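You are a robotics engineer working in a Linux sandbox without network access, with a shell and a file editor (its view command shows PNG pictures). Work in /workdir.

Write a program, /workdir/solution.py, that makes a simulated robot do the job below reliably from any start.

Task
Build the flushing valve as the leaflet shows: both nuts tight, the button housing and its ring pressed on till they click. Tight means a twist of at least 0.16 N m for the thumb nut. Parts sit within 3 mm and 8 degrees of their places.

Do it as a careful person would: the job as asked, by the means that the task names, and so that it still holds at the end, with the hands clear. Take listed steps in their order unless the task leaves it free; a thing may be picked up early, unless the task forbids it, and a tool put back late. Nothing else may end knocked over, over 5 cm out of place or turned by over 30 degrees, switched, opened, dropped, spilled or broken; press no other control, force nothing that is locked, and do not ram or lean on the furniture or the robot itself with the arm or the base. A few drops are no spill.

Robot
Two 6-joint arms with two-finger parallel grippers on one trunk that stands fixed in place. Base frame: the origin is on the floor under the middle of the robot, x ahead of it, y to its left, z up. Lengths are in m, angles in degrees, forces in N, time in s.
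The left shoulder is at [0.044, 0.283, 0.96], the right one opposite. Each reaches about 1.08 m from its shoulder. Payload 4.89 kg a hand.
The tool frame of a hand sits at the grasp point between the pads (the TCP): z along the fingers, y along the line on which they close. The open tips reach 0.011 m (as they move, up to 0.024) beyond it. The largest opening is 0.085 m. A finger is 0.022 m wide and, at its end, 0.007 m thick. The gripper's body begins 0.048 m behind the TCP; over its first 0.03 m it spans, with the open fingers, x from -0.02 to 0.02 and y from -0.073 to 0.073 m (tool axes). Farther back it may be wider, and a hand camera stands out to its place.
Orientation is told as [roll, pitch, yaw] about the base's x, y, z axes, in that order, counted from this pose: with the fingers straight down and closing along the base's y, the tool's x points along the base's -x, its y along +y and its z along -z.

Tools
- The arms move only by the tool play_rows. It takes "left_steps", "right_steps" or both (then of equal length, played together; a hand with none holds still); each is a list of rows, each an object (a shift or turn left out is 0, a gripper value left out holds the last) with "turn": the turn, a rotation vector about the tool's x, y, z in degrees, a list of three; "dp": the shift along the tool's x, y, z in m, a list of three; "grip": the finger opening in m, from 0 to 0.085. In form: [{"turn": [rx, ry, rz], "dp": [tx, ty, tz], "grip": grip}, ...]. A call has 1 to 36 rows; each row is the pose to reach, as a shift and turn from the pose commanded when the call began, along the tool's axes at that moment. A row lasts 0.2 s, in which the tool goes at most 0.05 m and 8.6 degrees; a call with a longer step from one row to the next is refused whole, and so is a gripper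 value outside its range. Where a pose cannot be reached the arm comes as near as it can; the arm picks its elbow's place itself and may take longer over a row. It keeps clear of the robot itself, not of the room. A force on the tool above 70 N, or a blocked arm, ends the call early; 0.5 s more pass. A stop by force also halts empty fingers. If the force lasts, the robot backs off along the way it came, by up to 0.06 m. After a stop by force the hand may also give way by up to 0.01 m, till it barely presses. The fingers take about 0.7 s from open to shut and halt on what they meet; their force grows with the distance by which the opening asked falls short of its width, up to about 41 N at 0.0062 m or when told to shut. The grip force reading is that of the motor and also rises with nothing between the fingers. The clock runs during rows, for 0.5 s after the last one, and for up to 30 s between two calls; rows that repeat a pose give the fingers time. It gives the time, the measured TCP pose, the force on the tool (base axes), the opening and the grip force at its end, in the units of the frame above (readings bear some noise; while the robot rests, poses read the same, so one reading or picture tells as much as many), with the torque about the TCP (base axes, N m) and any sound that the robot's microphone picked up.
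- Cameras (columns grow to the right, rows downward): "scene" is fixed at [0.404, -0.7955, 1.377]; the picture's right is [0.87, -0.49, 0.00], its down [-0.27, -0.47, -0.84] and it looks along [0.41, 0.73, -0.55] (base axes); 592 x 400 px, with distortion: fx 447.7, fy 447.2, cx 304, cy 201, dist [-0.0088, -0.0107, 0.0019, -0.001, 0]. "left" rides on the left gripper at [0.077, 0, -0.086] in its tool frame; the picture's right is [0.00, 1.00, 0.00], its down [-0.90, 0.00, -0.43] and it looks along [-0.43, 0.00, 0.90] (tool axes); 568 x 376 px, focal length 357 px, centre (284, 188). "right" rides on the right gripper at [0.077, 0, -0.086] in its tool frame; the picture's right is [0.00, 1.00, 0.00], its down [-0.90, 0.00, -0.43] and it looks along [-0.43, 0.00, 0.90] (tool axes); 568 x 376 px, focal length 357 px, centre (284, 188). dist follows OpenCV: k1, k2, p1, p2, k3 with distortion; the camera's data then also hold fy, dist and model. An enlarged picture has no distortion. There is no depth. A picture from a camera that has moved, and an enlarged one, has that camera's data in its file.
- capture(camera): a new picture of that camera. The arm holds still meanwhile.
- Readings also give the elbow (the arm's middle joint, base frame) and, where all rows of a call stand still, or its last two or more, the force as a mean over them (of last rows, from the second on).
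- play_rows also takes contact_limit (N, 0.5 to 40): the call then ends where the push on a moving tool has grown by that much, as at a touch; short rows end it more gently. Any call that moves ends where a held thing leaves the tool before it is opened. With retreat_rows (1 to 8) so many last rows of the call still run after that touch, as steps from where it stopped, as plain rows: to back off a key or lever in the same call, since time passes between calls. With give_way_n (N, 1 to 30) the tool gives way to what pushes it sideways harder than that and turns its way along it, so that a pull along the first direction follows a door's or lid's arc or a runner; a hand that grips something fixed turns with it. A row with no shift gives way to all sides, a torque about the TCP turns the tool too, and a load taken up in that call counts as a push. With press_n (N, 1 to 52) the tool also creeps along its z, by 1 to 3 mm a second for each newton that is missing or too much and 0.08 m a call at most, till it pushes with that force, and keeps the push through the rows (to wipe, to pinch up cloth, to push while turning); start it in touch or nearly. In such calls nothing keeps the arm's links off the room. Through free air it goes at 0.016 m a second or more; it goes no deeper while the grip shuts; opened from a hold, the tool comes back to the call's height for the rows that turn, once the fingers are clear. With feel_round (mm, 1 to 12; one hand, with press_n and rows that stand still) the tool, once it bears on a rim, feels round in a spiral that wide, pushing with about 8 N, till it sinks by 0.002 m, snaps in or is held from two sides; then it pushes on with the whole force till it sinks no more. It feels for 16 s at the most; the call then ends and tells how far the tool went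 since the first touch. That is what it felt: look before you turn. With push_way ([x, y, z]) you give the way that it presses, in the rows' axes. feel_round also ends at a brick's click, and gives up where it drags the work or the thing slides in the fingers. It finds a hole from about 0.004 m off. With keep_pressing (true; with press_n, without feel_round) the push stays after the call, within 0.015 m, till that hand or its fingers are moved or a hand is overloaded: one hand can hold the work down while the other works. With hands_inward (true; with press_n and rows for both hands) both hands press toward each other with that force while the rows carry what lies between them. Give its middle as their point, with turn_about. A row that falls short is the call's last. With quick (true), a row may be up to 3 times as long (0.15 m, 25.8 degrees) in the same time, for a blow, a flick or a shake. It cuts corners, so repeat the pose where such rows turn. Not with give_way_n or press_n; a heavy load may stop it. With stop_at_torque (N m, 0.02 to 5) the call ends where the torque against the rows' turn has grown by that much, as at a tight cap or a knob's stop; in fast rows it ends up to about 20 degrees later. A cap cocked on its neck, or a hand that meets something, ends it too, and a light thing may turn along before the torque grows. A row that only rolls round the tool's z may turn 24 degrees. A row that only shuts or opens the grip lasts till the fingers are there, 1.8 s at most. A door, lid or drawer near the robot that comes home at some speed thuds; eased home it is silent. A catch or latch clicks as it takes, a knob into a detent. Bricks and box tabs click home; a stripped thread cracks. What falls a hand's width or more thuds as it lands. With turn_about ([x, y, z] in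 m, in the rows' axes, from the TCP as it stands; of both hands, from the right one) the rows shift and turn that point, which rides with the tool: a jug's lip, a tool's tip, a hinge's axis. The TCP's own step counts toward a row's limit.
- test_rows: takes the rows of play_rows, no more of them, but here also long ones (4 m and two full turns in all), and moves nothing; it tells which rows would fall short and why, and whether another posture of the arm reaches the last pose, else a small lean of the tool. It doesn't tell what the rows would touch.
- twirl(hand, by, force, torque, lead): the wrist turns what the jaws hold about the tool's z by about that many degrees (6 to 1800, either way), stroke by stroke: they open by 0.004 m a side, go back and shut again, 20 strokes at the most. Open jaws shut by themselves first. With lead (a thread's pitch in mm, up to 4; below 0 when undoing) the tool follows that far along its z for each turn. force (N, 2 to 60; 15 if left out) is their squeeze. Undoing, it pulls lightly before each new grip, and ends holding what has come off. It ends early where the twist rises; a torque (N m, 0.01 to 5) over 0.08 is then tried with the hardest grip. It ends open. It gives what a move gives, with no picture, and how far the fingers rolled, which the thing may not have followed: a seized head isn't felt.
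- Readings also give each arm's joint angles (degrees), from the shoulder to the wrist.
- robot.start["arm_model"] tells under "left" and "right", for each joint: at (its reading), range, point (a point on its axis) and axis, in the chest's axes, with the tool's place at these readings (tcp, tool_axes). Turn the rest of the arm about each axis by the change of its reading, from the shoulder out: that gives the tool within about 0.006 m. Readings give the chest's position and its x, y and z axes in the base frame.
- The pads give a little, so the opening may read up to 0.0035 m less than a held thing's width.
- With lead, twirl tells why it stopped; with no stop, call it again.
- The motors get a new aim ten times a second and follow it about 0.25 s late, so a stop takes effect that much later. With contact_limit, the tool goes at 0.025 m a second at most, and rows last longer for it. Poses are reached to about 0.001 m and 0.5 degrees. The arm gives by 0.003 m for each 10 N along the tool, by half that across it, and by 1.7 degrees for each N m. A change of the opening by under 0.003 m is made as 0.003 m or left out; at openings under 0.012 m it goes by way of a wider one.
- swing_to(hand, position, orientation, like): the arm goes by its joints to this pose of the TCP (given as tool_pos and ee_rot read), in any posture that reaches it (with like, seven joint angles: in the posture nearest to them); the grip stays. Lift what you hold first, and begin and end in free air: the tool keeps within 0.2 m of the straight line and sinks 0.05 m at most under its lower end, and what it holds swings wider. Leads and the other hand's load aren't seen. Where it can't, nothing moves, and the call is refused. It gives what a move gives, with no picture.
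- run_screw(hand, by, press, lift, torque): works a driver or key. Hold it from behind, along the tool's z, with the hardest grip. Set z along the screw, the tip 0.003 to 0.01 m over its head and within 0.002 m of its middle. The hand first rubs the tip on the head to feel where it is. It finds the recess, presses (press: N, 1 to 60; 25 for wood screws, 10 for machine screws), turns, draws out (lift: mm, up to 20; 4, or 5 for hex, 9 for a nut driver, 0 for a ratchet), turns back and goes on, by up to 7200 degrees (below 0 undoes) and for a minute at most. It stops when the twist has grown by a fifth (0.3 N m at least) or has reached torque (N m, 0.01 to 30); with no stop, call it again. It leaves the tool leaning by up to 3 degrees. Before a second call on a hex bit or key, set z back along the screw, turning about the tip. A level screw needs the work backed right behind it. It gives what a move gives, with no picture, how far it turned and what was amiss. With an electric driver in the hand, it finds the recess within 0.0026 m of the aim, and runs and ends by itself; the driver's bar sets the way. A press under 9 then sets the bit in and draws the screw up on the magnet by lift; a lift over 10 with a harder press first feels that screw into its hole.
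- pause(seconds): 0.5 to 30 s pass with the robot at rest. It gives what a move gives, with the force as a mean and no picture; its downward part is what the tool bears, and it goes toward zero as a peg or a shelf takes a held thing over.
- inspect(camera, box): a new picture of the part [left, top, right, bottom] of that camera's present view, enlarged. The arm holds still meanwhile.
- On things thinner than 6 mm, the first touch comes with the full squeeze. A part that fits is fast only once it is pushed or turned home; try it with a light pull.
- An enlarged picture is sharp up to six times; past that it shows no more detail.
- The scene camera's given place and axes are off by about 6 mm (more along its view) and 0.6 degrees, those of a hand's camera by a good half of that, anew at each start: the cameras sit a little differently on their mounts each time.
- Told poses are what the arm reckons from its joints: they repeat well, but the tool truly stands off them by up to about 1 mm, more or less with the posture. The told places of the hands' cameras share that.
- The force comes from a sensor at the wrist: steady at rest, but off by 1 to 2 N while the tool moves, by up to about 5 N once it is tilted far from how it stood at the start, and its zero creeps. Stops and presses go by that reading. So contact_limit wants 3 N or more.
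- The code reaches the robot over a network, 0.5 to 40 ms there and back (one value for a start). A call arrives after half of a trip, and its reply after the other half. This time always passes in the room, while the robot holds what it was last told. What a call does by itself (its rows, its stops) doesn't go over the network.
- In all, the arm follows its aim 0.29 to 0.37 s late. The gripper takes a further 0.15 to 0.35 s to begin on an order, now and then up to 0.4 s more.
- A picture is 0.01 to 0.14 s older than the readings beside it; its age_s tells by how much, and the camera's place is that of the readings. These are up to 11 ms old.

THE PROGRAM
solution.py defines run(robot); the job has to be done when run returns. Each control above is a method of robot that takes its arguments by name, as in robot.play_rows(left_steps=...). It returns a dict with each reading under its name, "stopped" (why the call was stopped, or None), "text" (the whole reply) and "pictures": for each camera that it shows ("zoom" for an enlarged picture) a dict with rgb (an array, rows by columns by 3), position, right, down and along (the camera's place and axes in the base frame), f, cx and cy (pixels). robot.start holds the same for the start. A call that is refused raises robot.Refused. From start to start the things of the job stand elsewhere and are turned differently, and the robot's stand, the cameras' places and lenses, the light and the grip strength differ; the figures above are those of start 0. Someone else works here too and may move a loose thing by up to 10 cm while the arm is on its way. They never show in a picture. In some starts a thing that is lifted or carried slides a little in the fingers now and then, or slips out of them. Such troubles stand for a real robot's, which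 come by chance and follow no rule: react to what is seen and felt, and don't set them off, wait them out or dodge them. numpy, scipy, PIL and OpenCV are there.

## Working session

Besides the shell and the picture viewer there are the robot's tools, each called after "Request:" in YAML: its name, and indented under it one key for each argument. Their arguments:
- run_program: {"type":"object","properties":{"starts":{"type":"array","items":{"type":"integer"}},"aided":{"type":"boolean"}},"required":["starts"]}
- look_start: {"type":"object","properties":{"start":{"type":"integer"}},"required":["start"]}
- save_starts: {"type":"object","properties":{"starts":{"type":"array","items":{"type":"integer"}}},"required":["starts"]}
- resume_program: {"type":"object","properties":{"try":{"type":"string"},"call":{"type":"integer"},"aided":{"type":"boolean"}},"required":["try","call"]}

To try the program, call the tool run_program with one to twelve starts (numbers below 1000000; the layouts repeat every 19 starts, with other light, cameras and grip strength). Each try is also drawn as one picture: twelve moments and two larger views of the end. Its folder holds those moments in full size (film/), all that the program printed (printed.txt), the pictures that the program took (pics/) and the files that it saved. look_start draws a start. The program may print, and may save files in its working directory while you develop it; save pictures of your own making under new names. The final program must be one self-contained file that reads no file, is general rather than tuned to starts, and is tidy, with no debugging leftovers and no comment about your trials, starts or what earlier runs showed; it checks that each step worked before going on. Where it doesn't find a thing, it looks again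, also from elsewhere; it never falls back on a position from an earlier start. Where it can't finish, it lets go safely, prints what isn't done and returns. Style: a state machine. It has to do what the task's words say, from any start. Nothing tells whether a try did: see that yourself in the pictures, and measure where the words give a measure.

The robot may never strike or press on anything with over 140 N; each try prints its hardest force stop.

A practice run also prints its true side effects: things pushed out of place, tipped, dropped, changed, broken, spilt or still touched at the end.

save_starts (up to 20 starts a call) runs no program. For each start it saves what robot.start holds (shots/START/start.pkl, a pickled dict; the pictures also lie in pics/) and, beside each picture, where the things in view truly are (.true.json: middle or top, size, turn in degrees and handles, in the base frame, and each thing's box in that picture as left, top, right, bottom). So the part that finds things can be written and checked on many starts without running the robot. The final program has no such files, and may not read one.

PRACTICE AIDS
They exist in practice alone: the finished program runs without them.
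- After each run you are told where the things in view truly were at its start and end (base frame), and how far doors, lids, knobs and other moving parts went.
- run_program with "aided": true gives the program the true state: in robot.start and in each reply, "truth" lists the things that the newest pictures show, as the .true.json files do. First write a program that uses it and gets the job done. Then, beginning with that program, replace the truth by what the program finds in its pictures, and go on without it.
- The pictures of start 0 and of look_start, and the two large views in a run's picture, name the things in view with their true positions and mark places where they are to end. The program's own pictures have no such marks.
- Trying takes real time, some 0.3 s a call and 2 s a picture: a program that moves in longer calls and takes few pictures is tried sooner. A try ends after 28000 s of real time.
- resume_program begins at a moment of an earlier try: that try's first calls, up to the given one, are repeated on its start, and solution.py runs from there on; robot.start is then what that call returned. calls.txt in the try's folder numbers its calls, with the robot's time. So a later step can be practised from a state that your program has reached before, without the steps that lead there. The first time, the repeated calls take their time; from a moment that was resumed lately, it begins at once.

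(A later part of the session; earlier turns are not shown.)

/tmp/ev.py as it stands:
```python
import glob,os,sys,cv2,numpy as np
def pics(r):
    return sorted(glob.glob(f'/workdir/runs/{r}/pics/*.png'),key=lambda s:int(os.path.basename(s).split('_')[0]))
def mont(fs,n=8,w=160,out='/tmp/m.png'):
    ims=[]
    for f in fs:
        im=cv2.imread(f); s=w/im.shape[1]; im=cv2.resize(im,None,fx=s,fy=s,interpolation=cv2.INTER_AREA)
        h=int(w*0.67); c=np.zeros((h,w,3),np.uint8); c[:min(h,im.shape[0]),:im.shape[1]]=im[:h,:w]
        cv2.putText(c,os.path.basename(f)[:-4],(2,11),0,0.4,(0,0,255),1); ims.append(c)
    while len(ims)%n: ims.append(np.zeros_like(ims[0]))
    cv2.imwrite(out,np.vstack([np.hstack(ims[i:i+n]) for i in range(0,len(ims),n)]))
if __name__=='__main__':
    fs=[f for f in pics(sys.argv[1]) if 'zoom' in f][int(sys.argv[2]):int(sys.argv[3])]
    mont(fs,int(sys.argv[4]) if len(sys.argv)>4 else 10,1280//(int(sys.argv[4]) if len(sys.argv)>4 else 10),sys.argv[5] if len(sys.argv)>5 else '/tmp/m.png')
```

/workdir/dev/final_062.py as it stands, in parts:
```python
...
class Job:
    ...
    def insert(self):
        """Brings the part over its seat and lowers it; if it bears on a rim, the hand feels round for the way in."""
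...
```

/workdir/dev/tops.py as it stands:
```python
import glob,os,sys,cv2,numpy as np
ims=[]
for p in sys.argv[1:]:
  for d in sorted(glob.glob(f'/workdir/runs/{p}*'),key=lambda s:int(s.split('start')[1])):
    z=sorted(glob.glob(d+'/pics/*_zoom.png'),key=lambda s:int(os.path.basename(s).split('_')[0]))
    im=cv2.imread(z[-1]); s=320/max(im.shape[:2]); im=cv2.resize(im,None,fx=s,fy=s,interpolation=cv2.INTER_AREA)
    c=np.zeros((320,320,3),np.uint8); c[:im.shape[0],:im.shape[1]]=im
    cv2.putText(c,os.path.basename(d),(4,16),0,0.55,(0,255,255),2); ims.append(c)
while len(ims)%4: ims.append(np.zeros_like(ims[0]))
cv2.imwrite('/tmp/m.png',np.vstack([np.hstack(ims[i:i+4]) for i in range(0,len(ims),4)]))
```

Request:
run_program:
  starts: [135,136,137,138,139,140,141,142,143,144,145,146]

```text
start 135: the program ran to its end; ended at 1583 s after 838 calls; force stops 0; side effects: none; picture: runs/062_start135/film.png
truly, at the start (base frame, m): flushing valve base middle [0.946, -0.035, 0.819], turned 95.0 degrees; valve seal middle [0.677, -0.052, 0.747], turned 172.0 degrees; overflow pipe middle [0.692, 0.05, 0.796], turned -40.0 degrees; large float middle [0.904, 0.127, 0.757], turned 49.0 degrees; small float middle [0.756, 0.292, 0.75], turned -40.0 degrees; valve bridge middle [0.776, -0.208, 0.745], turned -53.0 degrees; large button middle [0.808, -0.01, 0.752], turned 148.0 degrees; small button middle [0.775, -0.464, 0.752], turned -157.0 degrees; thumb nut middle [0.748, -0.378, 0.748], turned 88.0 degrees; thumb nut middle [0.681, -0.208, 0.748], turned 44.0 degrees; button housing middle [0.666, -0.347, 0.758], turned 47.0 degrees; button ring middle [0.868, -0.398, 0.747], turned 57.0 degrees
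truly, at the end (base frame, m): flushing valve base middle [0.716, -0.053, 0.819], turned 35.0 degrees; valve seal middle [0.716, -0.053, 0.777], turned 156.0 degrees; overflow pipe middle [0.716, -0.053, 0.84], turned -50.0 degrees; large float middle [0.715, -0.054, 0.813], turned 54.0 degrees; small float middle [0.715, -0.054, 0.84], turned -49.0 degrees; valve bridge middle [0.716, -0.053, 0.88], turned 35.0 degrees; large button middle [0.71, -0.057, 0.923], turned 37.0 degrees; small button middle [0.726, -0.046, 0.923], turned 37.0 degrees; thumb nut middle [0.679, -0.079, 0.893], turned 17.0 degrees; thumb nut middle [0.753, -0.027, 0.893], turned 25.0 degrees; button housing middle [0.716, -0.053, 0.903], turned 65.0 degrees; button ring middle [0.716, -0.053, 0.919], turned 52.0 degrees
tighten: the nut does not get tight
set_down: the nut is not in the fingers
insert: the large button caught on its way in
insert: the large button caught on its way in
aim: the right arm was stopped: stopped in row 10 (right hand): the held thing left the tool; the commanded pose is now the measured one
plan: no hand gets at what is needed next

start 136: the program ran to its end; ended at 1077 s after 570 calls; force stops 0; side effects: none; picture: runs/062_start136/film.png
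truly, at the start (base frame, m): flushing valve base middle [0.822, -0.119, 0.819], turned 113.0 degrees; valve seal middle [0.858, 0.015, 0.747], turned -92.0 degrees; overflow pipe middle [0.95, 0.048, 0.796], turned 100.0 degrees; large float middle [0.855, 0.132, 0.757], turned -138.0 degrees; small float middle [0.692, 0.138, 0.75], turned 162.0 degrees; valve bridge middle [0.972, -0.211, 0.745], turned 81.0 degrees; large button middle [0.685, -0.161, 0.752], turned 10.0 degrees; small button middle [0.977, -0.4, 0.752], turned -128.0 degrees; thumb nut middle [0.787, -0.362, 0.748], turned 140.0 degrees; thumb nut middle [0.653, -0.392, 0.748], turned 6.0 degrees; button housing middle [0.966, -0.088, 0.758], turned -113.0 degrees; button ring middle [0.878, -0.391, 0.747], turned -113.0 degrees
truly, at the end (base frame, m): flushing valve base middle [0.822, -0.119, 0.819], turned 112.0 degrees; valve seal middle [0.822, -0.119, 0.777], turned -68.0 degrees; overflow pipe middle [0.821, -0.119, 0.84], turned 76.0 degrees; large float middle [0.821, -0.12, 0.813], turned 171.0 degrees; small float middle [0.821, -0.12, 0.84], turned 109.0 degrees; valve bridge middle [0.822, -0.119, 0.88], turned -67.0 degrees; large button middle [0.819, -0.111, 0.923], turned -68.0 degrees; small button middle [0.827, -0.131, 0.923], turned -68.0 degrees; thumb nut middle [0.804, -0.077, 0.893], turned -166.0 degrees; thumb nut middle [0.839, -0.16, 0.893], turned -103.0 degrees; button housing middle [0.822, -0.119, 0.903], turned -134.0 degrees; button ring middle [0.822, -0.119, 0.919], turned -165.0 degrees

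start 137: the program ran to its end; ended at 1214 s after 636 calls; force stops 0; side effects: none; picture: runs/062_start137/film.png
truly, at the start (base frame, m): flushing valve base middle [0.944, -0.123, 0.819], turned 152.0 degrees; valve seal middle [0.884, 0.117, 0.747], turned 175.0 degrees; overflow pipe middle [0.735, -0.193, 0.796], turned -109.0 degrees; large float middle [0.728, 0.182, 0.757], turned -172.0 degrees; small float middle [0.767, 0.049, 0.75], turned -45.0 degrees; valve bridge middle [0.912, -0.444, 0.745], turned 169.0 degrees; large button middle [0.905, -0.324, 0.752], turned -119.0 degrees; small button middle [0.96, -0.345, 0.752], turned -11.0 degrees; thumb nut middle [0.671, -0.089, 0.748], turned 152.0 degrees; thumb nut middle [0.743, -0.127, 0.748], turned -104.0 degrees; button housing middle [0.672, -0.372, 0.758], turned 119.0 degrees; button ring middle [0.819, -0.53, 0.747], turned 6.0 degrees
truly, at the end (base frame, m): flushing valve base middle [0.754, -0.023, 0.819], turned 129.0 degrees; valve seal middle [0.754, -0.023, 0.777], turned -171.0 degrees; overflow pipe middle [0.754, -0.023, 0.84], turned -115.0 degrees; large float middle [0.753, -0.023, 0.813], turned 154.0 degrees; small float middle [0.754, -0.023, 0.84], turned -80.0 degrees; valve bridge middle [0.754, -0.022, 0.88], turned 129.0 degrees; large button middle [0.75, -0.017, 0.923], turned -51.0 degrees; small button middle [0.762, -0.032, 0.923], turned -51.0 degrees; thumb nut middle [0.725, 0.012, 0.893], turned -146.0 degrees; thumb nut middle [0.782, -0.058, 0.893], turned 95.0 degrees; button housing middle [0.754, -0.022, 0.903], turned 128.0 degrees; button ring middle [0.754, -0.022, 0.919], turned 68.0 degrees
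pick: the large float is not where it was
aim: the right arm was stopped: stopped in row 15 (right hand): the held thing left the tool; the commanded pose is now the measured one

start 138: the program ran to its end; ended at 1039 s after 497 calls; force stops 0; side effects: none; picture: runs/062_start138/film.png
truly, at the start (base frame, m): flushing valve base middle [0.905, -0.267, 0.819], turned -99.0 degrees; valve seal middle [0.637, -0.034, 0.747], turned 122.0 degrees; overflow pipe middle [0.729, 0.113, 0.796], turned -155.0 degrees; large float middle [0.922, -0.053, 0.757], turned 0.0 degrees; small float middle [0.681, 0.193, 0.75], turned 172.0 degrees; valve bridge middle [0.755, -0.059, 0.745], turned 84.0 degrees; large button middle [0.711, -0.164, 0.752], turned 96.0 degrees; small button middle [0.669, -0.347, 0.752], turned -71.0 degrees; thumb nut middle [0.825, -0.034, 0.748], turned -144.0 degrees; thumb nut middle [0.737, -0.214, 0.748], turned 97.0 degrees; button housing middle [0.688, -0.469, 0.758], turned -178.0 degrees; button ring middle [0.894, -0.413, 0.747], turned -66.0 degrees
truly, at the end (base frame, m): flushing valve base middle [0.841, -0.242, 0.819], turned -110.0 degrees; valve seal middle [0.841, -0.242, 0.777], turned 112.0 degrees; overflow pipe middle [0.841, -0.242, 0.84], turned -178.0 degrees; large float middle [0.842, -0.242, 0.813], turned -5.0 degrees; small float middle [0.841, -0.243, 0.84], turned 162.0 degrees; valve bridge middle [0.84, -0.243, 0.88], turned 70.0 degrees; large button middle [0.843, -0.234, 0.923], turned -109.0 degrees; small button middle [0.836, -0.253, 0.923], turned -109.0 degrees; thumb nut middle [0.826, -0.285, 0.893], turned -155.0 degrees; thumb nut middle [0.856, -0.2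, 0.893], turned 150.0 degrees; button housing middle [0.84, -0.243, 0.903], turned -137.0 degrees; button ring middle [0.84, -0.243, 0.919], turned -41.0 degrees

start 139: the program ran to its end; ended at 1119 s after 559 calls; force stops 0; side effects: none; picture: runs/062_start139/film.png
truly, at the start (base frame, m): flushing valve base middle [0.83, -0.088, 0.819], turned 6.0 degrees; valve seal middle [0.697, 0.353, 0.747], turned -159.0 degrees; overflow pipe middle [0.689, -0.013, 0.796], turned -118.0 degrees; large float middle [0.754, 0.191, 0.757], turned -133.0 degrees; small float middle [0.72, 0.078, 0.75], turned -116.0 degrees; valve bridge middle [0.937, -0.335, 0.745], turned -38.0 degrees; large button middle [0.98, 0.041, 0.752], turned 136.0 degrees; small button middle [0.698, -0.114, 0.752], turned -83.0 degrees; thumb nut middle [0.841, 0.138, 0.748], turned -74.0 degrees; thumb nut middle [0.862, -0.228, 0.748], turned 119.0 degrees; button housing middle [0.766, -0.38, 0.758], turned -113.0 degrees; button ring middle [0.699, -0.217, 0.747], turned 90.0 degrees
truly, at the end (base frame, m): flushing valve base middle [0.752, -0.02, 0.819], turned -13.0 degrees; valve seal middle [0.752, -0.02, 0.777], turned -131.0 degrees; overflow pipe middle [0.752, -0.02, 0.84], turned -131.0 degrees; large float middle [0.751, -0.021, 0.813], turned -145.0 degrees; small float middle [0.751, -0.02, 0.84], turned -54.0 degrees; valve bridge middle [0.752, -0.02, 0.88], turned -13.0 degrees; large button middle [0.744, -0.019, 0.923], turned -12.0 degrees; small button middle [0.764, -0.023, 0.923], turned -10.0 degrees; thumb nut middle [0.796, -0.03, 0.893], turned -124.0 degrees; thumb nut middle [0.708, -0.01, 0.893], turned 57.0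 degrees; button housing middle [0.752, -0.02, 0.903], turned -82.0 degrees; button ring middle [0.752, -0.02, 0.919], turned 93.0 degrees

start 140: the program ran to its end; ended at 1140 s after 607 calls; force stops 0; side effects: none; picture: runs/062_start140/film.png
truly, at the start (base frame, m): flushing valve base middle [0.902, -0.069, 0.819], turned -33.0 degrees; valve seal middle [0.706, 0.366, 0.747], turned -127.0 degrees; overflow pipe middle [0.925, 0.1, 0.796], turned -167.0 degrees; large float middle [0.74, 0.172, 0.757], turned -68.0 degrees; small float middle [0.74, 0.028, 0.75], turned 84.0 degrees; valve bridge middle [0.872, -0.234, 0.745], turned -83.0 degrees; large button middle [0.824, 0.191, 0.752], turned -134.0 degrees; small button middle [0.689, -0.183, 0.752], turned -127.0 degrees; thumb nut middle [0.791, 0.095, 0.748], turned -16.0 degrees; thumb nut middle [0.781, -0.111, 0.748], turned -70.0 degrees; button housing middle [0.769, -0.173, 0.758], turned 80.0 degrees; button ring middle [0.748, -0.34, 0.747], turned 7.0 degrees
truly, at the end (base frame, m): flushing valve base middle [0.75, -0.036, 0.819], turned -37.0 degrees; valve seal middle [0.75, -0.036, 0.777], turned -124.0 degrees; overflow pipe middle [0.75, -0.036, 0.84], turned 171.0 degrees; large float middle [0.75, -0.036, 0.813], turned -89.0 degrees; small float middle [0.75, -0.036, 0.84], turned 78.0 degrees; valve bridge middle [0.751, -0.036, 0.88], turned -37.0 degrees; large button middle [0.744, -0.031, 0.923], turned -39.0 degrees; small button middle [0.76, -0.043, 0.923], turned -39.0 degrees; thumb nut middle [0.786, -0.063, 0.893], turned -102.0 degrees; thumb nut middle [0.714, -0.009, 0.893], turned 38.0 degrees; button housing middle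 [0.751, -0.036, 0.903], turned 43.0 degrees; button ring middle [0.751, -0.036, 0.919], turned 30.0 degrees

start 141: the program ran to its end; ended at 1272 s after 668 calls; force stops 0; side effects: none; picture: runs/062_start141/film.png
truly, at the start (base frame, m): flushing valve base middle [0.887, 0.035, 0.819], turned 98.0 degrees; valve seal middle [0.707, 0.129, 0.747], turned -40.0 degrees; overflow pipe middle [0.966, 0.299, 0.796], turned 64.0 degrees; large float middle [0.856, 0.163, 0.757], turned -125.0 degrees; small float middle [0.741, 0.471, 0.75], turned 96.0 degrees; valve bridge middle [0.959, -0.16, 0.745], turned 36.0 degrees; large button middle [0.841, -0.122, 0.752], turned -148.0 degrees; small button middle [0.736, -0.028, 0.752], turned 30.0 degrees; thumb nut middle [0.716, -0.081, 0.748], turned 173.0 degrees; thumb nut middle [0.743, -0.204, 0.748], turned 102.0 degrees; button housing middle [0.834, -0.277, 0.758], turned 115.0 degrees; button ring middle [0.713, -0.324, 0.747], turned 104.0 degrees
truly, at the end (base frame, m): flushing valve base middle [0.753, 0.01, 0.819], turned 124.0 degrees; valve seal middle [0.753, 0.01, 0.777], turned -36.0 degrees; overflow pipe middle [0.753, 0.009, 0.84], turned 37.0 degrees; large float middle [0.754, 0.009, 0.813], turned -134.0 degrees; small float middle [0.753, 0.01, 0.84], turned 54.0 degrees; valve bridge middle [0.754, 0.009, 0.88], turned -57.0 degrees; large button middle [0.75, 0.016, 0.923], turned -57.0 degrees; small button middle [0.761, 0.0, 0.923], turned -57.0 degrees; thumb nut middle [0.778, -0.028, 0.893], turned -161.0 degrees; thumb nut middle [0.729, 0.047, 0.893], turned 170.0 degrees; button housing middle [0.754, 0.009, 0.903], turned 103.0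 degrees; button ring middle [0.754, 0.009, 0.919], turned 122.0 degrees

start 142: the program ran to its end; ended at 1075 s after 531 calls; force stops 0; side effects: none; picture: runs/062_start142/film.png
truly, at the start (base frame, m): flushing valve base middle [0.861, -0.182, 0.819], turned 79.0 degrees; valve seal middle [0.728, 0.145, 0.747], turned -68.0 degrees; overflow pipe middle [1.015, 0.043, 0.796], turned -30.0 degrees; large float middle [0.702, -0.172, 0.757], turned -134.0 degrees; small float middle [0.706, -0.045, 0.75], turned 17.0 degrees; valve bridge middle [0.954, -0.356, 0.745], turned 70.0 degrees; large button middle [0.752, 0.038, 0.752], turned -8.0 degrees; small button middle [0.876, -0.537, 0.752], turned 151.0 degrees; thumb nut middle [0.851, -0.005, 0.748], turned 78.0 degrees; thumb nut middle [0.643, -0.345, 0.748], turned -154.0 degrees; button housing middle [0.728, -0.415, 0.758], turned -107.0 degrees; button ring middle [0.753, -0.317, 0.747], turned 137.0 degrees
truly, at the end (base frame, m): flushing valve base middle [0.84, -0.188, 0.819], turned 68.0 degrees; valve seal middle [0.84, -0.188, 0.777], turned -82.0 degrees; overflow pipe middle [0.84, -0.188, 0.84], turned -51.0 degrees; large float middle [0.84, -0.187, 0.813], turned -126.0 degrees; small float middle [0.84, -0.188, 0.84], turned 25.0 degrees; valve bridge middle [0.839, -0.188, 0.88], turned 68.0 degrees; large button middle [0.843, -0.18, 0.923], turned -112.0 degrees; small button middle [0.834, -0.198, 0.923], turned -112.0 degrees; thumb nut middle [0.823, -0.23, 0.893], turned 79.0 degrees; thumb nut middle [0.857, -0.146, 0.893], turned -152.0 degrees; button housing middle [0.839, -0.188, 0.903], turned -54.0 degrees; button ring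 middle [0.839, -0.188, 0.919], turned 159.0 degrees

start 143: the program ran to its end; ended at 1226 s after 641 calls; force stops 0; side effects: none; picture: runs/062_start143/film.png
truly, at the start (base frame, m): flushing valve base middle [0.71, -0.13, 0.819], turned -134.0 degrees; valve seal middle [0.867, 0.055, 0.747], turned -75.0 degrees; overflow pipe middle [1.007, 0.096, 0.796], turned 30.0 degrees; large float middle [0.714, 0.136, 0.757], turned -176.0 degrees; small float middle [0.889, 0.162, 0.75], turned 140.0 degrees; valve bridge middle [0.876, -0.092, 0.745], turned 10.0 degrees; large button middle [0.677, 0.056, 0.752], turned 22.0 degrees; small button middle [0.912, -0.203, 0.752], turned -81.0 degrees; thumb nut middle [0.862, -0.169, 0.748], turned -97.0 degrees; thumb nut middle [0.729, -0.391, 0.748], turned 93.0 degrees; button housing middle [0.792, -0.455, 0.758], turned 133.0 degrees; button ring middle [0.753, -0.295, 0.747], turned -87.0 degrees
truly, at the end (base frame, m): flushing valve base middle [0.709, -0.093, 0.819], turned -126.0 degrees; valve seal middle [0.708, -0.093, 0.777], turned -141.0 degrees; overflow pipe middle [0.709, -0.093, 0.84], turned -35.0 degrees; large float middle [0.709, -0.092, 0.813], turned 105.0 degrees; small float middle [0.708, -0.093, 0.84], turned 74.0 degrees; valve bridge middle [0.709, -0.093, 0.88], turned -126.0 degrees; large button middle [0.704, -0.099, 0.923], turned 55.0 degrees; small button middle [0.716, -0.082, 0.923], turned 54.0 degrees; thumb nut middle [0.735, -0.057, 0.893], turned -86.0 degrees; thumb nut middle [0.682, -0.129, 0.893], turned 109.0 degrees; button housing middle [0.709, -0.093, 0.903], turned 171.0 degrees; button ring middle [0.709, -0.093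, 0.919], turned -18.0 degrees
pick: the bridge is not where it was
set_down: the left arm was stopped: stopped in row 5 (left hand): the held thing left the tool; the commanded pose is now the measured one

start 144: the program ran to its end; ended at 1022 s after 526 calls; force stops 0; side effects: none; picture: runs/062_start144/film.png
truly, at the start (base frame, m): flushing valve base middle [0.865, 0.032, 0.819], turned 172.0 degrees; valve seal middle [0.784, 0.4, 0.747], turned -77.0 degrees; overflow pipe middle [0.736, 0.197, 0.796], turned -159.0 degrees; large float middle [0.832, 0.218, 0.757], turned -138.0 degrees; small float middle [0.87, 0.326, 0.75], turned -90.0 degrees; valve bridge middle [0.868, -0.182, 0.745], turned 116.0 degrees; large button middle [0.7, -0.052, 0.752], turned 100.0 degrees; small button middle [0.743, 0.052, 0.752], turned 102.0 degrees; thumb nut middle [0.748, 0.295, 0.748], turned -100.0 degrees; thumb nut middle [0.766, -0.13, 0.748], turned -96.0 degrees; button housing middle [0.779, -0.309, 0.758], turned -113.0 degrees; button ring middle [0.769, -0.222, 0.747], turned 86.0 degrees
truly, at the end (base frame, m): flushing valve base middle [0.724, 0.047, 0.819], turned 163.0 degrees; valve seal middle [0.724, 0.047, 0.777], turned -61.0 degrees; overflow pipe middle [0.724, 0.047, 0.84], turned -161.0 degrees; large float middle [0.724, 0.047, 0.813], turned -167.0 degrees; small float middle [0.723, 0.047, 0.84], turned -122.0 degrees; valve bridge middle [0.723, 0.047, 0.88], turned 163.0 degrees; large button middle [0.716, 0.049, 0.923], turned -17.0 degrees; small button middle [0.735, 0.043, 0.923], turned -16.0 degrees; thumb nut middle [0.767, 0.034, 0.893], turned -174.0 degrees; thumb nut middle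 [0.681, 0.06, 0.893], turned 1.0 degrees; button housing middle [0.723, 0.047, 0.903], turned -54.0 degrees; button ring middle [0.723, 0.047, 0.919], turned 114.0 degrees

start 145: the program ran to its end; ended at 1147 s after 576 calls; force stops 0; side effects: none; picture: runs/062_start145/film.png
truly, at the start (base frame, m): flushing valve base middle [0.71, 0.022, 0.819], turned 4.0 degrees; valve seal middle [0.925, 0.075, 0.747], turned -145.0 degrees; overflow pipe middle [0.841, -0.022, 0.796], turned 118.0 degrees; large float middle [0.811, 0.195, 0.757], turned -95.0 degrees; small float middle [0.677, 0.158, 0.75], turned -37.0 degrees; valve bridge middle [0.994, -0.13, 0.745], turned 88.0 degrees; large button middle [0.782, -0.231, 0.752], turned -45.0 degrees; small button middle [0.937, -0.028, 0.752], turned -27.0 degrees; thumb nut middle [0.721, -0.137, 0.748], turned -160.0 degrees; thumb nut middle [0.73, -0.264, 0.748], turned 176.0 degrees; button housing middle [0.912, -0.381, 0.758], turned -86.0 degrees; button ring middle [0.95, -0.271, 0.747], turned 36.0 degrees
truly, at the end (base frame, m): flushing valve base middle [0.712, 0.023, 0.819], turned -5.0 degrees; valve seal middle [0.712, 0.023, 0.777], turned 173.0 degrees; overflow pipe middle [0.711, 0.023, 0.84], turned 113.0 degrees; large float middle [0.711, 0.023, 0.813], turned -132.0 degrees; small float middle [0.711, 0.023, 0.84], turned -56.0 degrees; valve bridge middle [0.712, 0.023, 0.88], turned -5.0 degrees; large button middle [0.704, 0.024, 0.923], turned -7.0 degrees; small button middle [0.724, 0.022, 0.923], turned -7.0 degrees; thumb nut middle [0.756, 0.019, 0.893], turned -54.0 degrees; thumb nut middle [0.667, 0.027, 0.893], turned 115.0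 degrees; button housing middle [0.712, 0.023, 0.903], turned -61.0 degrees; button ring middle [0.712, 0.023, 0.919], turned 30.0 degrees
pick: the bridge is not where it was

start 146: the program ran to its end; ended at 1166 s after 607 calls; force stops 0; side effects: none; picture: runs/062_start146/film.png
truly, at the start (base frame, m): flushing valve base middle [0.801, -0.089, 0.819], turned 168.0 degrees; valve seal middle [0.699, 0.332, 0.747], turned 178.0 degrees; overflow pipe middle [0.73, 0.219, 0.796], turned -103.0 degrees; large float middle [0.779, 0.325, 0.757], turned -69.0 degrees; small float middle [0.888, 0.208, 0.75], turned -20.0 degrees; valve bridge middle [0.947, -0.173, 0.745], turned -59.0 degrees; large button middle [0.773, 0.018, 0.752], turned 86.0 degrees; small button middle [0.81, 0.099, 0.752], turned 79.0 degrees; thumb nut middle [0.992, 0.014, 0.748], turned 151.0 degrees; thumb nut middle [1.051, -0.137, 0.748], turned -163.0 degrees; button housing middle [0.891, -0.366, 0.758], turned 13.0 degrees; button ring middle [0.738, -0.274, 0.747], turned 93.0 degrees
truly, at the end (base frame, m): flushing valve base middle [0.752, -0.027, 0.819], turned 138.0 degrees; valve seal middle [0.752, -0.027, 0.777], turned -180.0 degrees; overflow pipe middle [0.752, -0.027, 0.84], turned -130.0 degrees; large float middle [0.752, -0.026, 0.813], turned -103.0 degrees; small float middle [0.752, -0.026, 0.84], turned -46.0 degrees; valve bridge middle [0.752, -0.026, 0.88], turned -42.0 degrees; large button middle [0.746, -0.021, 0.923], turned -44.0 degrees; small button middle [0.761, -0.035, 0.923], turned -43.0 degrees; thumb nut middle [0.786, -0.057, 0.893], turned 70.0 degrees; thumb nut middle [0.718, 0.003, 0.893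], turned -78.0 degrees; button housing middle [0.752, -0.026, 0.903], turned 16.0 degrees; button ring middle [0.752, -0.026, 0.919], turned -143.0 degrees
```

```bash
cd /workdir; sed -i 's/c=np.zeros((320,320,3),np.uint8)/c=np.zeros((214,320,3),np.uint8); im=im[:214]/' dev/tops.py; python3 dev/tops.py 062; cp /tmp/m.png /tmp/tops.png; for s in 135 136 137 138 139 140 141 142 143 144 145 146; do echo -n "$s: "; awk '{if($4=="twirl") printf "%s(%ds) ", $1, $2-t; t=$2}' runs/062_start$s/calls.txt; echo; done; python3 - <<'P'
import sys; sys.path.insert(0,'/tmp')
from ev import *
r='062_start135'
calls=[l.split() for l in open(f'/workdir/runs/{r}/calls.txt')]
shots=[int(c[0]) for c in calls if c[-1] in('inspect','capture')]
fs=[f for f in pics(r) if not os.path.basename(f).startswith('000')]
tw=[int(c[0]) for c in calls if c[-1]=='twirl']
z=[f for s,f in zip(shots,fs) if s>tw[0]-22 and 'zoom' in f]
print(len(z)); mont(z[:84],12,106,'/tmp/m135.png')
P
```

```text
135: 379(66s) 381(64s) 383(36s) 414(54s) 563(65s) 565(63s) 567(36s) 
136: 387(63s) 389(63s) 391(36s) 422(66s) 424(65s) 426(25s) 
137: 409(66s) 411(65s) 413(37s) 444(69s) 446(67s) 448(26s) 
138: 315(68s) 317(65s) 319(35s) 350(69s) 352(66s) 354(36s) 
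139: 385(65s) 387(64s) 389(36s) 423(65s) 425(64s) 427(37s) 
140: 419(65s) 421(63s) 423(36s) 457(65s) 459(63s) 461(25s) 
141: 479(67s) 481(65s) 483(25s) 514(69s) 516(65s) 518(25s) 
142: 344(68s) 346(64s) 348(36s) 379(66s) 381(64s) 383(36s) 
143: 461(68s) 463(63s) 465(35s) 494(67s) 496(65s) 498(35s) 
144: 346(64s) 348(61s) 350(35s) 383(66s) 385(62s) 387(24s) 
145: 400(66s) 402(65s) 404(37s) 433(66s) 435(66s) 437(37s) 
146: 420(65s) 422(62s) 424(36s) 457(67s) 459(62s) 461(25s) 
84
```

View /tmp/tops.png

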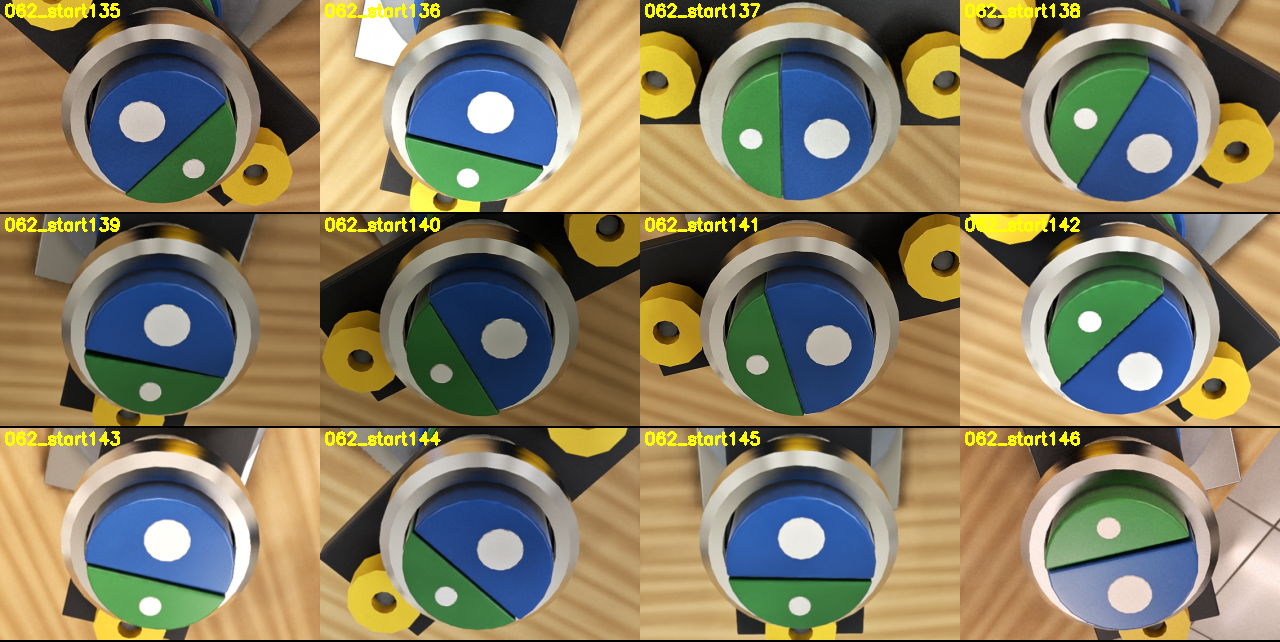

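View /tmp/m135.png

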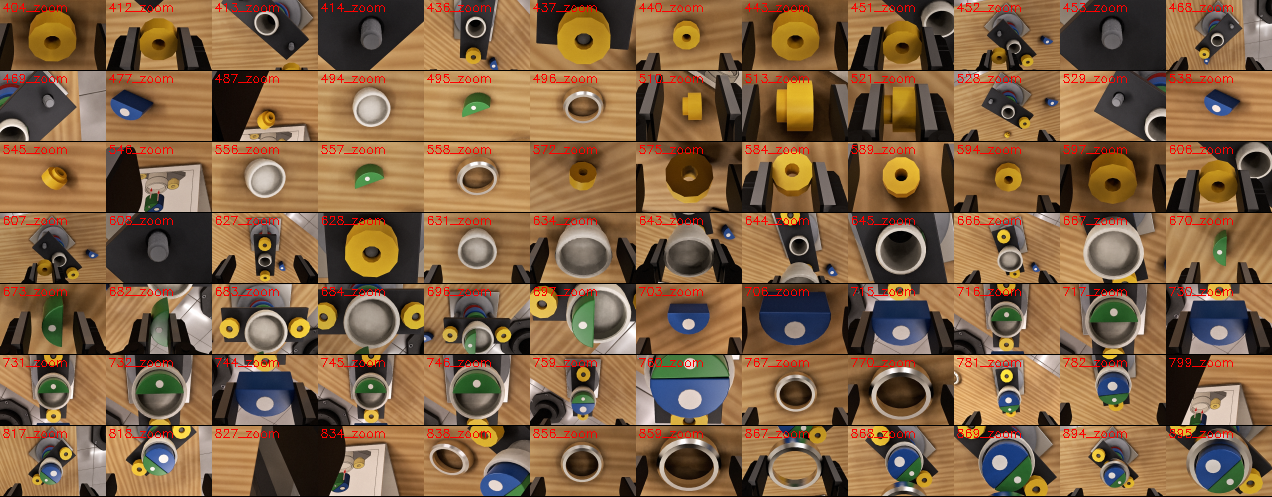

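```bash
cd /workdir && cmp solution.py dev/final_062.py && echo identical && wc -l solution.py && python3 -c "import ast;ast.parse(open('solution.py').read());print('parses')" && grep -nE "^(import|from) " solution.py; echo ---; grep -nE "open\(|pickle|\.save\(|imwrite|imread|np\.load|truth|json" solution.py; echo ---; grep -niE "trial|earlier run|start [0-9]+|debug|TODO|XXX" solution.py; echo ---; ls -d */ | head -50
```

```text
identical
2093 solution.py
parses
9:import time
10:from collections import Counter
11:from contextlib import suppress
12:from dataclasses import dataclass, field
13:from enum import Enum, IntEnum, auto
14:from itertools import chain, islice, product, takewhile
16:import cv2
17:import numpy as np
18:from scipy import ndimage
19:from scipy.optimize import least_squares
20:from scipy.spatial.transform import Rotation
---
---
952:                part, trials = Part(kind, pose(axes=turn(EY, angle))), []
956:                    trials.append((marks.max(), shifted(where, spots[marks.argmax()])))
957:                mark, part.pose = max(trials, key=lambda trial: trial[0])
---
dev/
pics/
runs/
shots/
src/
start0/
```

```bash
cd /workdir && sed -n 1,60p solution.py; echo ...; tail -n 90 solution.py
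```

```text
"""Builds the flushing valve of the leaflet with two arms.

A state machine surveys the table, calibrates the hand cameras, draws the base
within reach and then fits the parts one by one. Every part is found and
measured by matching a model of its edges to the hand cameras' pictures: on
the table, in the fingers, and again in its place on the valve. After any
setback the table is surveyed anew, and a part that has fallen is stood up.
"""
import time
from collections import Counter
from contextlib import suppress
from dataclasses import dataclass, field
from enum import Enum, IntEnum, auto
from itertools import chain, islice, product, takewhile

import cv2
import numpy as np
from scipy import ndimage
from scipy.optimize import least_squares
from scipy.spatial.transform import Rotation

MM = 1e-3
TABLE_Z = 0.74
EX, EY, EZ = np.eye(3)


# ---------------------------------------------------------------- poses (4 x 4 matrices)

def pose(position=(0, 0, 0), axes=None):
    matrix = np.eye(4)
    matrix[:3, 3] = position
    if axes is not None:
        matrix[:3, :3] = axes
    return matrix


def turn(axis, degrees):
    return Rotation.from_rotvec(np.asarray(axis, float) * degrees, degrees=True).as_matrix()


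def turn_vector(axes):
    return Rotation.from_matrix(axes).as_rotvec(degrees=True)


def inverse(matrix):
    return pose(-matrix[:3, :3].T @ matrix[:3, 3], matrix[:3, :3].T)


def apply(matrix, points):
    return points @ matrix[:3, :3].T + matrix[:3, 3]


def shifted(matrix, offset):
    return pose(matrix[:3, 3] + offset, matrix[:3, :3])


def turned_about(matrix, point, axes):
    return pose(point + axes @ (matrix[:3, 3] - point), axes @ matrix[:3, :3])


...
        arm, grip = self.hold.arm, self.hold.grip
        height = self.seat[2, 3] + self.NUT_TIPS + finger_tip(grip.width * MM)
        self.holding = False
        for _ in range(6):
            if arm.gap < (grip.width + 6) * MM:
                arm.grip((grip.width + 10) * MM)
            arm.move(shifted(arm.tool, (height - arm.tool[2, 3]) * EZ), contact_limit=5)
            reply = self.link.call("twirl", hand=arm.side, by=1800, force=15, torque=self.NUT_TORQUE, lead=self.NUT_PITCH)
            self.nut_is_tight = "torque" in (reply["stopped"] or "")
            if self.nut_is_tight:
                return State.CHECK
            if reply["stopped"] and "shut on nothing" not in reply["stopped"]:
                break
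        raise Setback("the nut does not get tight")

    def press(self):
        """Pushes the part on in the fingers and, if that isn't enough, with the finger tips, till it clicks."""
        arm, (gap, height) = self.hold.arm, self.step.press
        arm.push(20)
        if self.link.clicked:
            return State.CHECK
        height = arm.table_z + height * MM
        self.let_go(8, height + 0.024)
        arm.grip(gap * MM)
        upright = tool_axes(yaw_and_lean(arm.tool[:3, :3])[0])
        tips_on_part = pose(np.append(self.seat[:2, 3], height + finger_tip(gap * MM)), upright)
        arm.settle_at(shifted(tips_on_part, (arm.tool - tips_on_part)[2, 3] * EZ))
        arm.move(tips_on_part, shift=0.004, contact_limit=5)
        for force in (50, 52):
            if not self.link.clicked:
                arm.push(force)
        if gap:
            arm.grip((gap + 8) * MM)
        arm.go(shifted(tips_on_part, 0.03 * EZ), shift=0.01)
        if not self.link.clicked:
            # The bridge's faces look alike, but only one of them holds the housing.
            self.bridge_is_upside_down = self.step.kind == "housing" and "bridge" in self.fallen
            raise Setback(f"the {self.step.kind} did not click")
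        return State.CHECK

    def check(self):
        """Lets go, and looks whether the part sits in its place."""
        arm, part = self.hold.arm, self.hold.part
        self.let_go(8, max(self.bench.valve_top, Part(part.kind, self.seat).top) + 0.025)
        part.pose = level(self.seat)
        arm.go(shifted(arm.tool, 0.005 * EZ), gap=OPEN)
        arm.pause()
        self.locate_valve(arm, 0.02, within=20)
        part.pose = level(self.seat)
        part.pose = self.locate(arm, part, 0.003).pose
        if not self.is_fitted(part):
            raise Setback(f"the {part.kind} is not in its place")
        return self.count_as_fitted(part)

    def recover(self):
        """Gets the hand clear and sets down what it still holds, so that all can be surveyed anew."""
        self.surveyed = False
        if not (hold := self.hold):
            return State.PLAN
        arm, part = hold.arm, hold.part
        self.fallen |= {part.kind} & set(TIPPED)
        self.holding = self.holding and self.grips()
        if self.carried(arm):
            axes = np.eye(3) if self.set_down_at is None else self.set_down_at[:3, :3]
            self.set_down_at = self.bench.free_place(hold, axes, self.base_spot)
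            if self.set_down_at is None:
                raise Setback(f"there is no free place for the {part.kind}")
            return State.SET_DOWN
        self.bench.loose = [other for other in self.bench.loose if other is not part]
        if arm.tool[2, 3] < self.SURVEY_HEIGHT - 0.06:
            arm.grip(max(arm.gap, hold.grip.opening) if arm.gap > 5 * MM else 0.012)
            arm.go(*arm.column(arm.tool, self.SURVEY_HEIGHT - 0.05 - arm.tool[2, 3])[1:], shift=0.02)
        self.hold = None
        return State.PLAN

    def finish(self):
        """Tells what isn't done, puts down what is still held, and draws both hands back."""
        if undone := [step.kind for step in STEPS[len(self.bench.fitted):]]:
            print("Not done:", ", ".join(undone))
        for arm in self.arms:
            for part in self.carried(arm):
                arm.move(shifted(arm.tool, (arm.table_z - part.foot) * EZ), shift=0.005, contact_limit=4)
                self.let_go(self.hold.grip.spare, self.bench.valve_top + 0.03)
        for arm in self.arms:
            self.travel(arm, arm.rest)
        return None


def run(robot):
    Job(robot).run()
```

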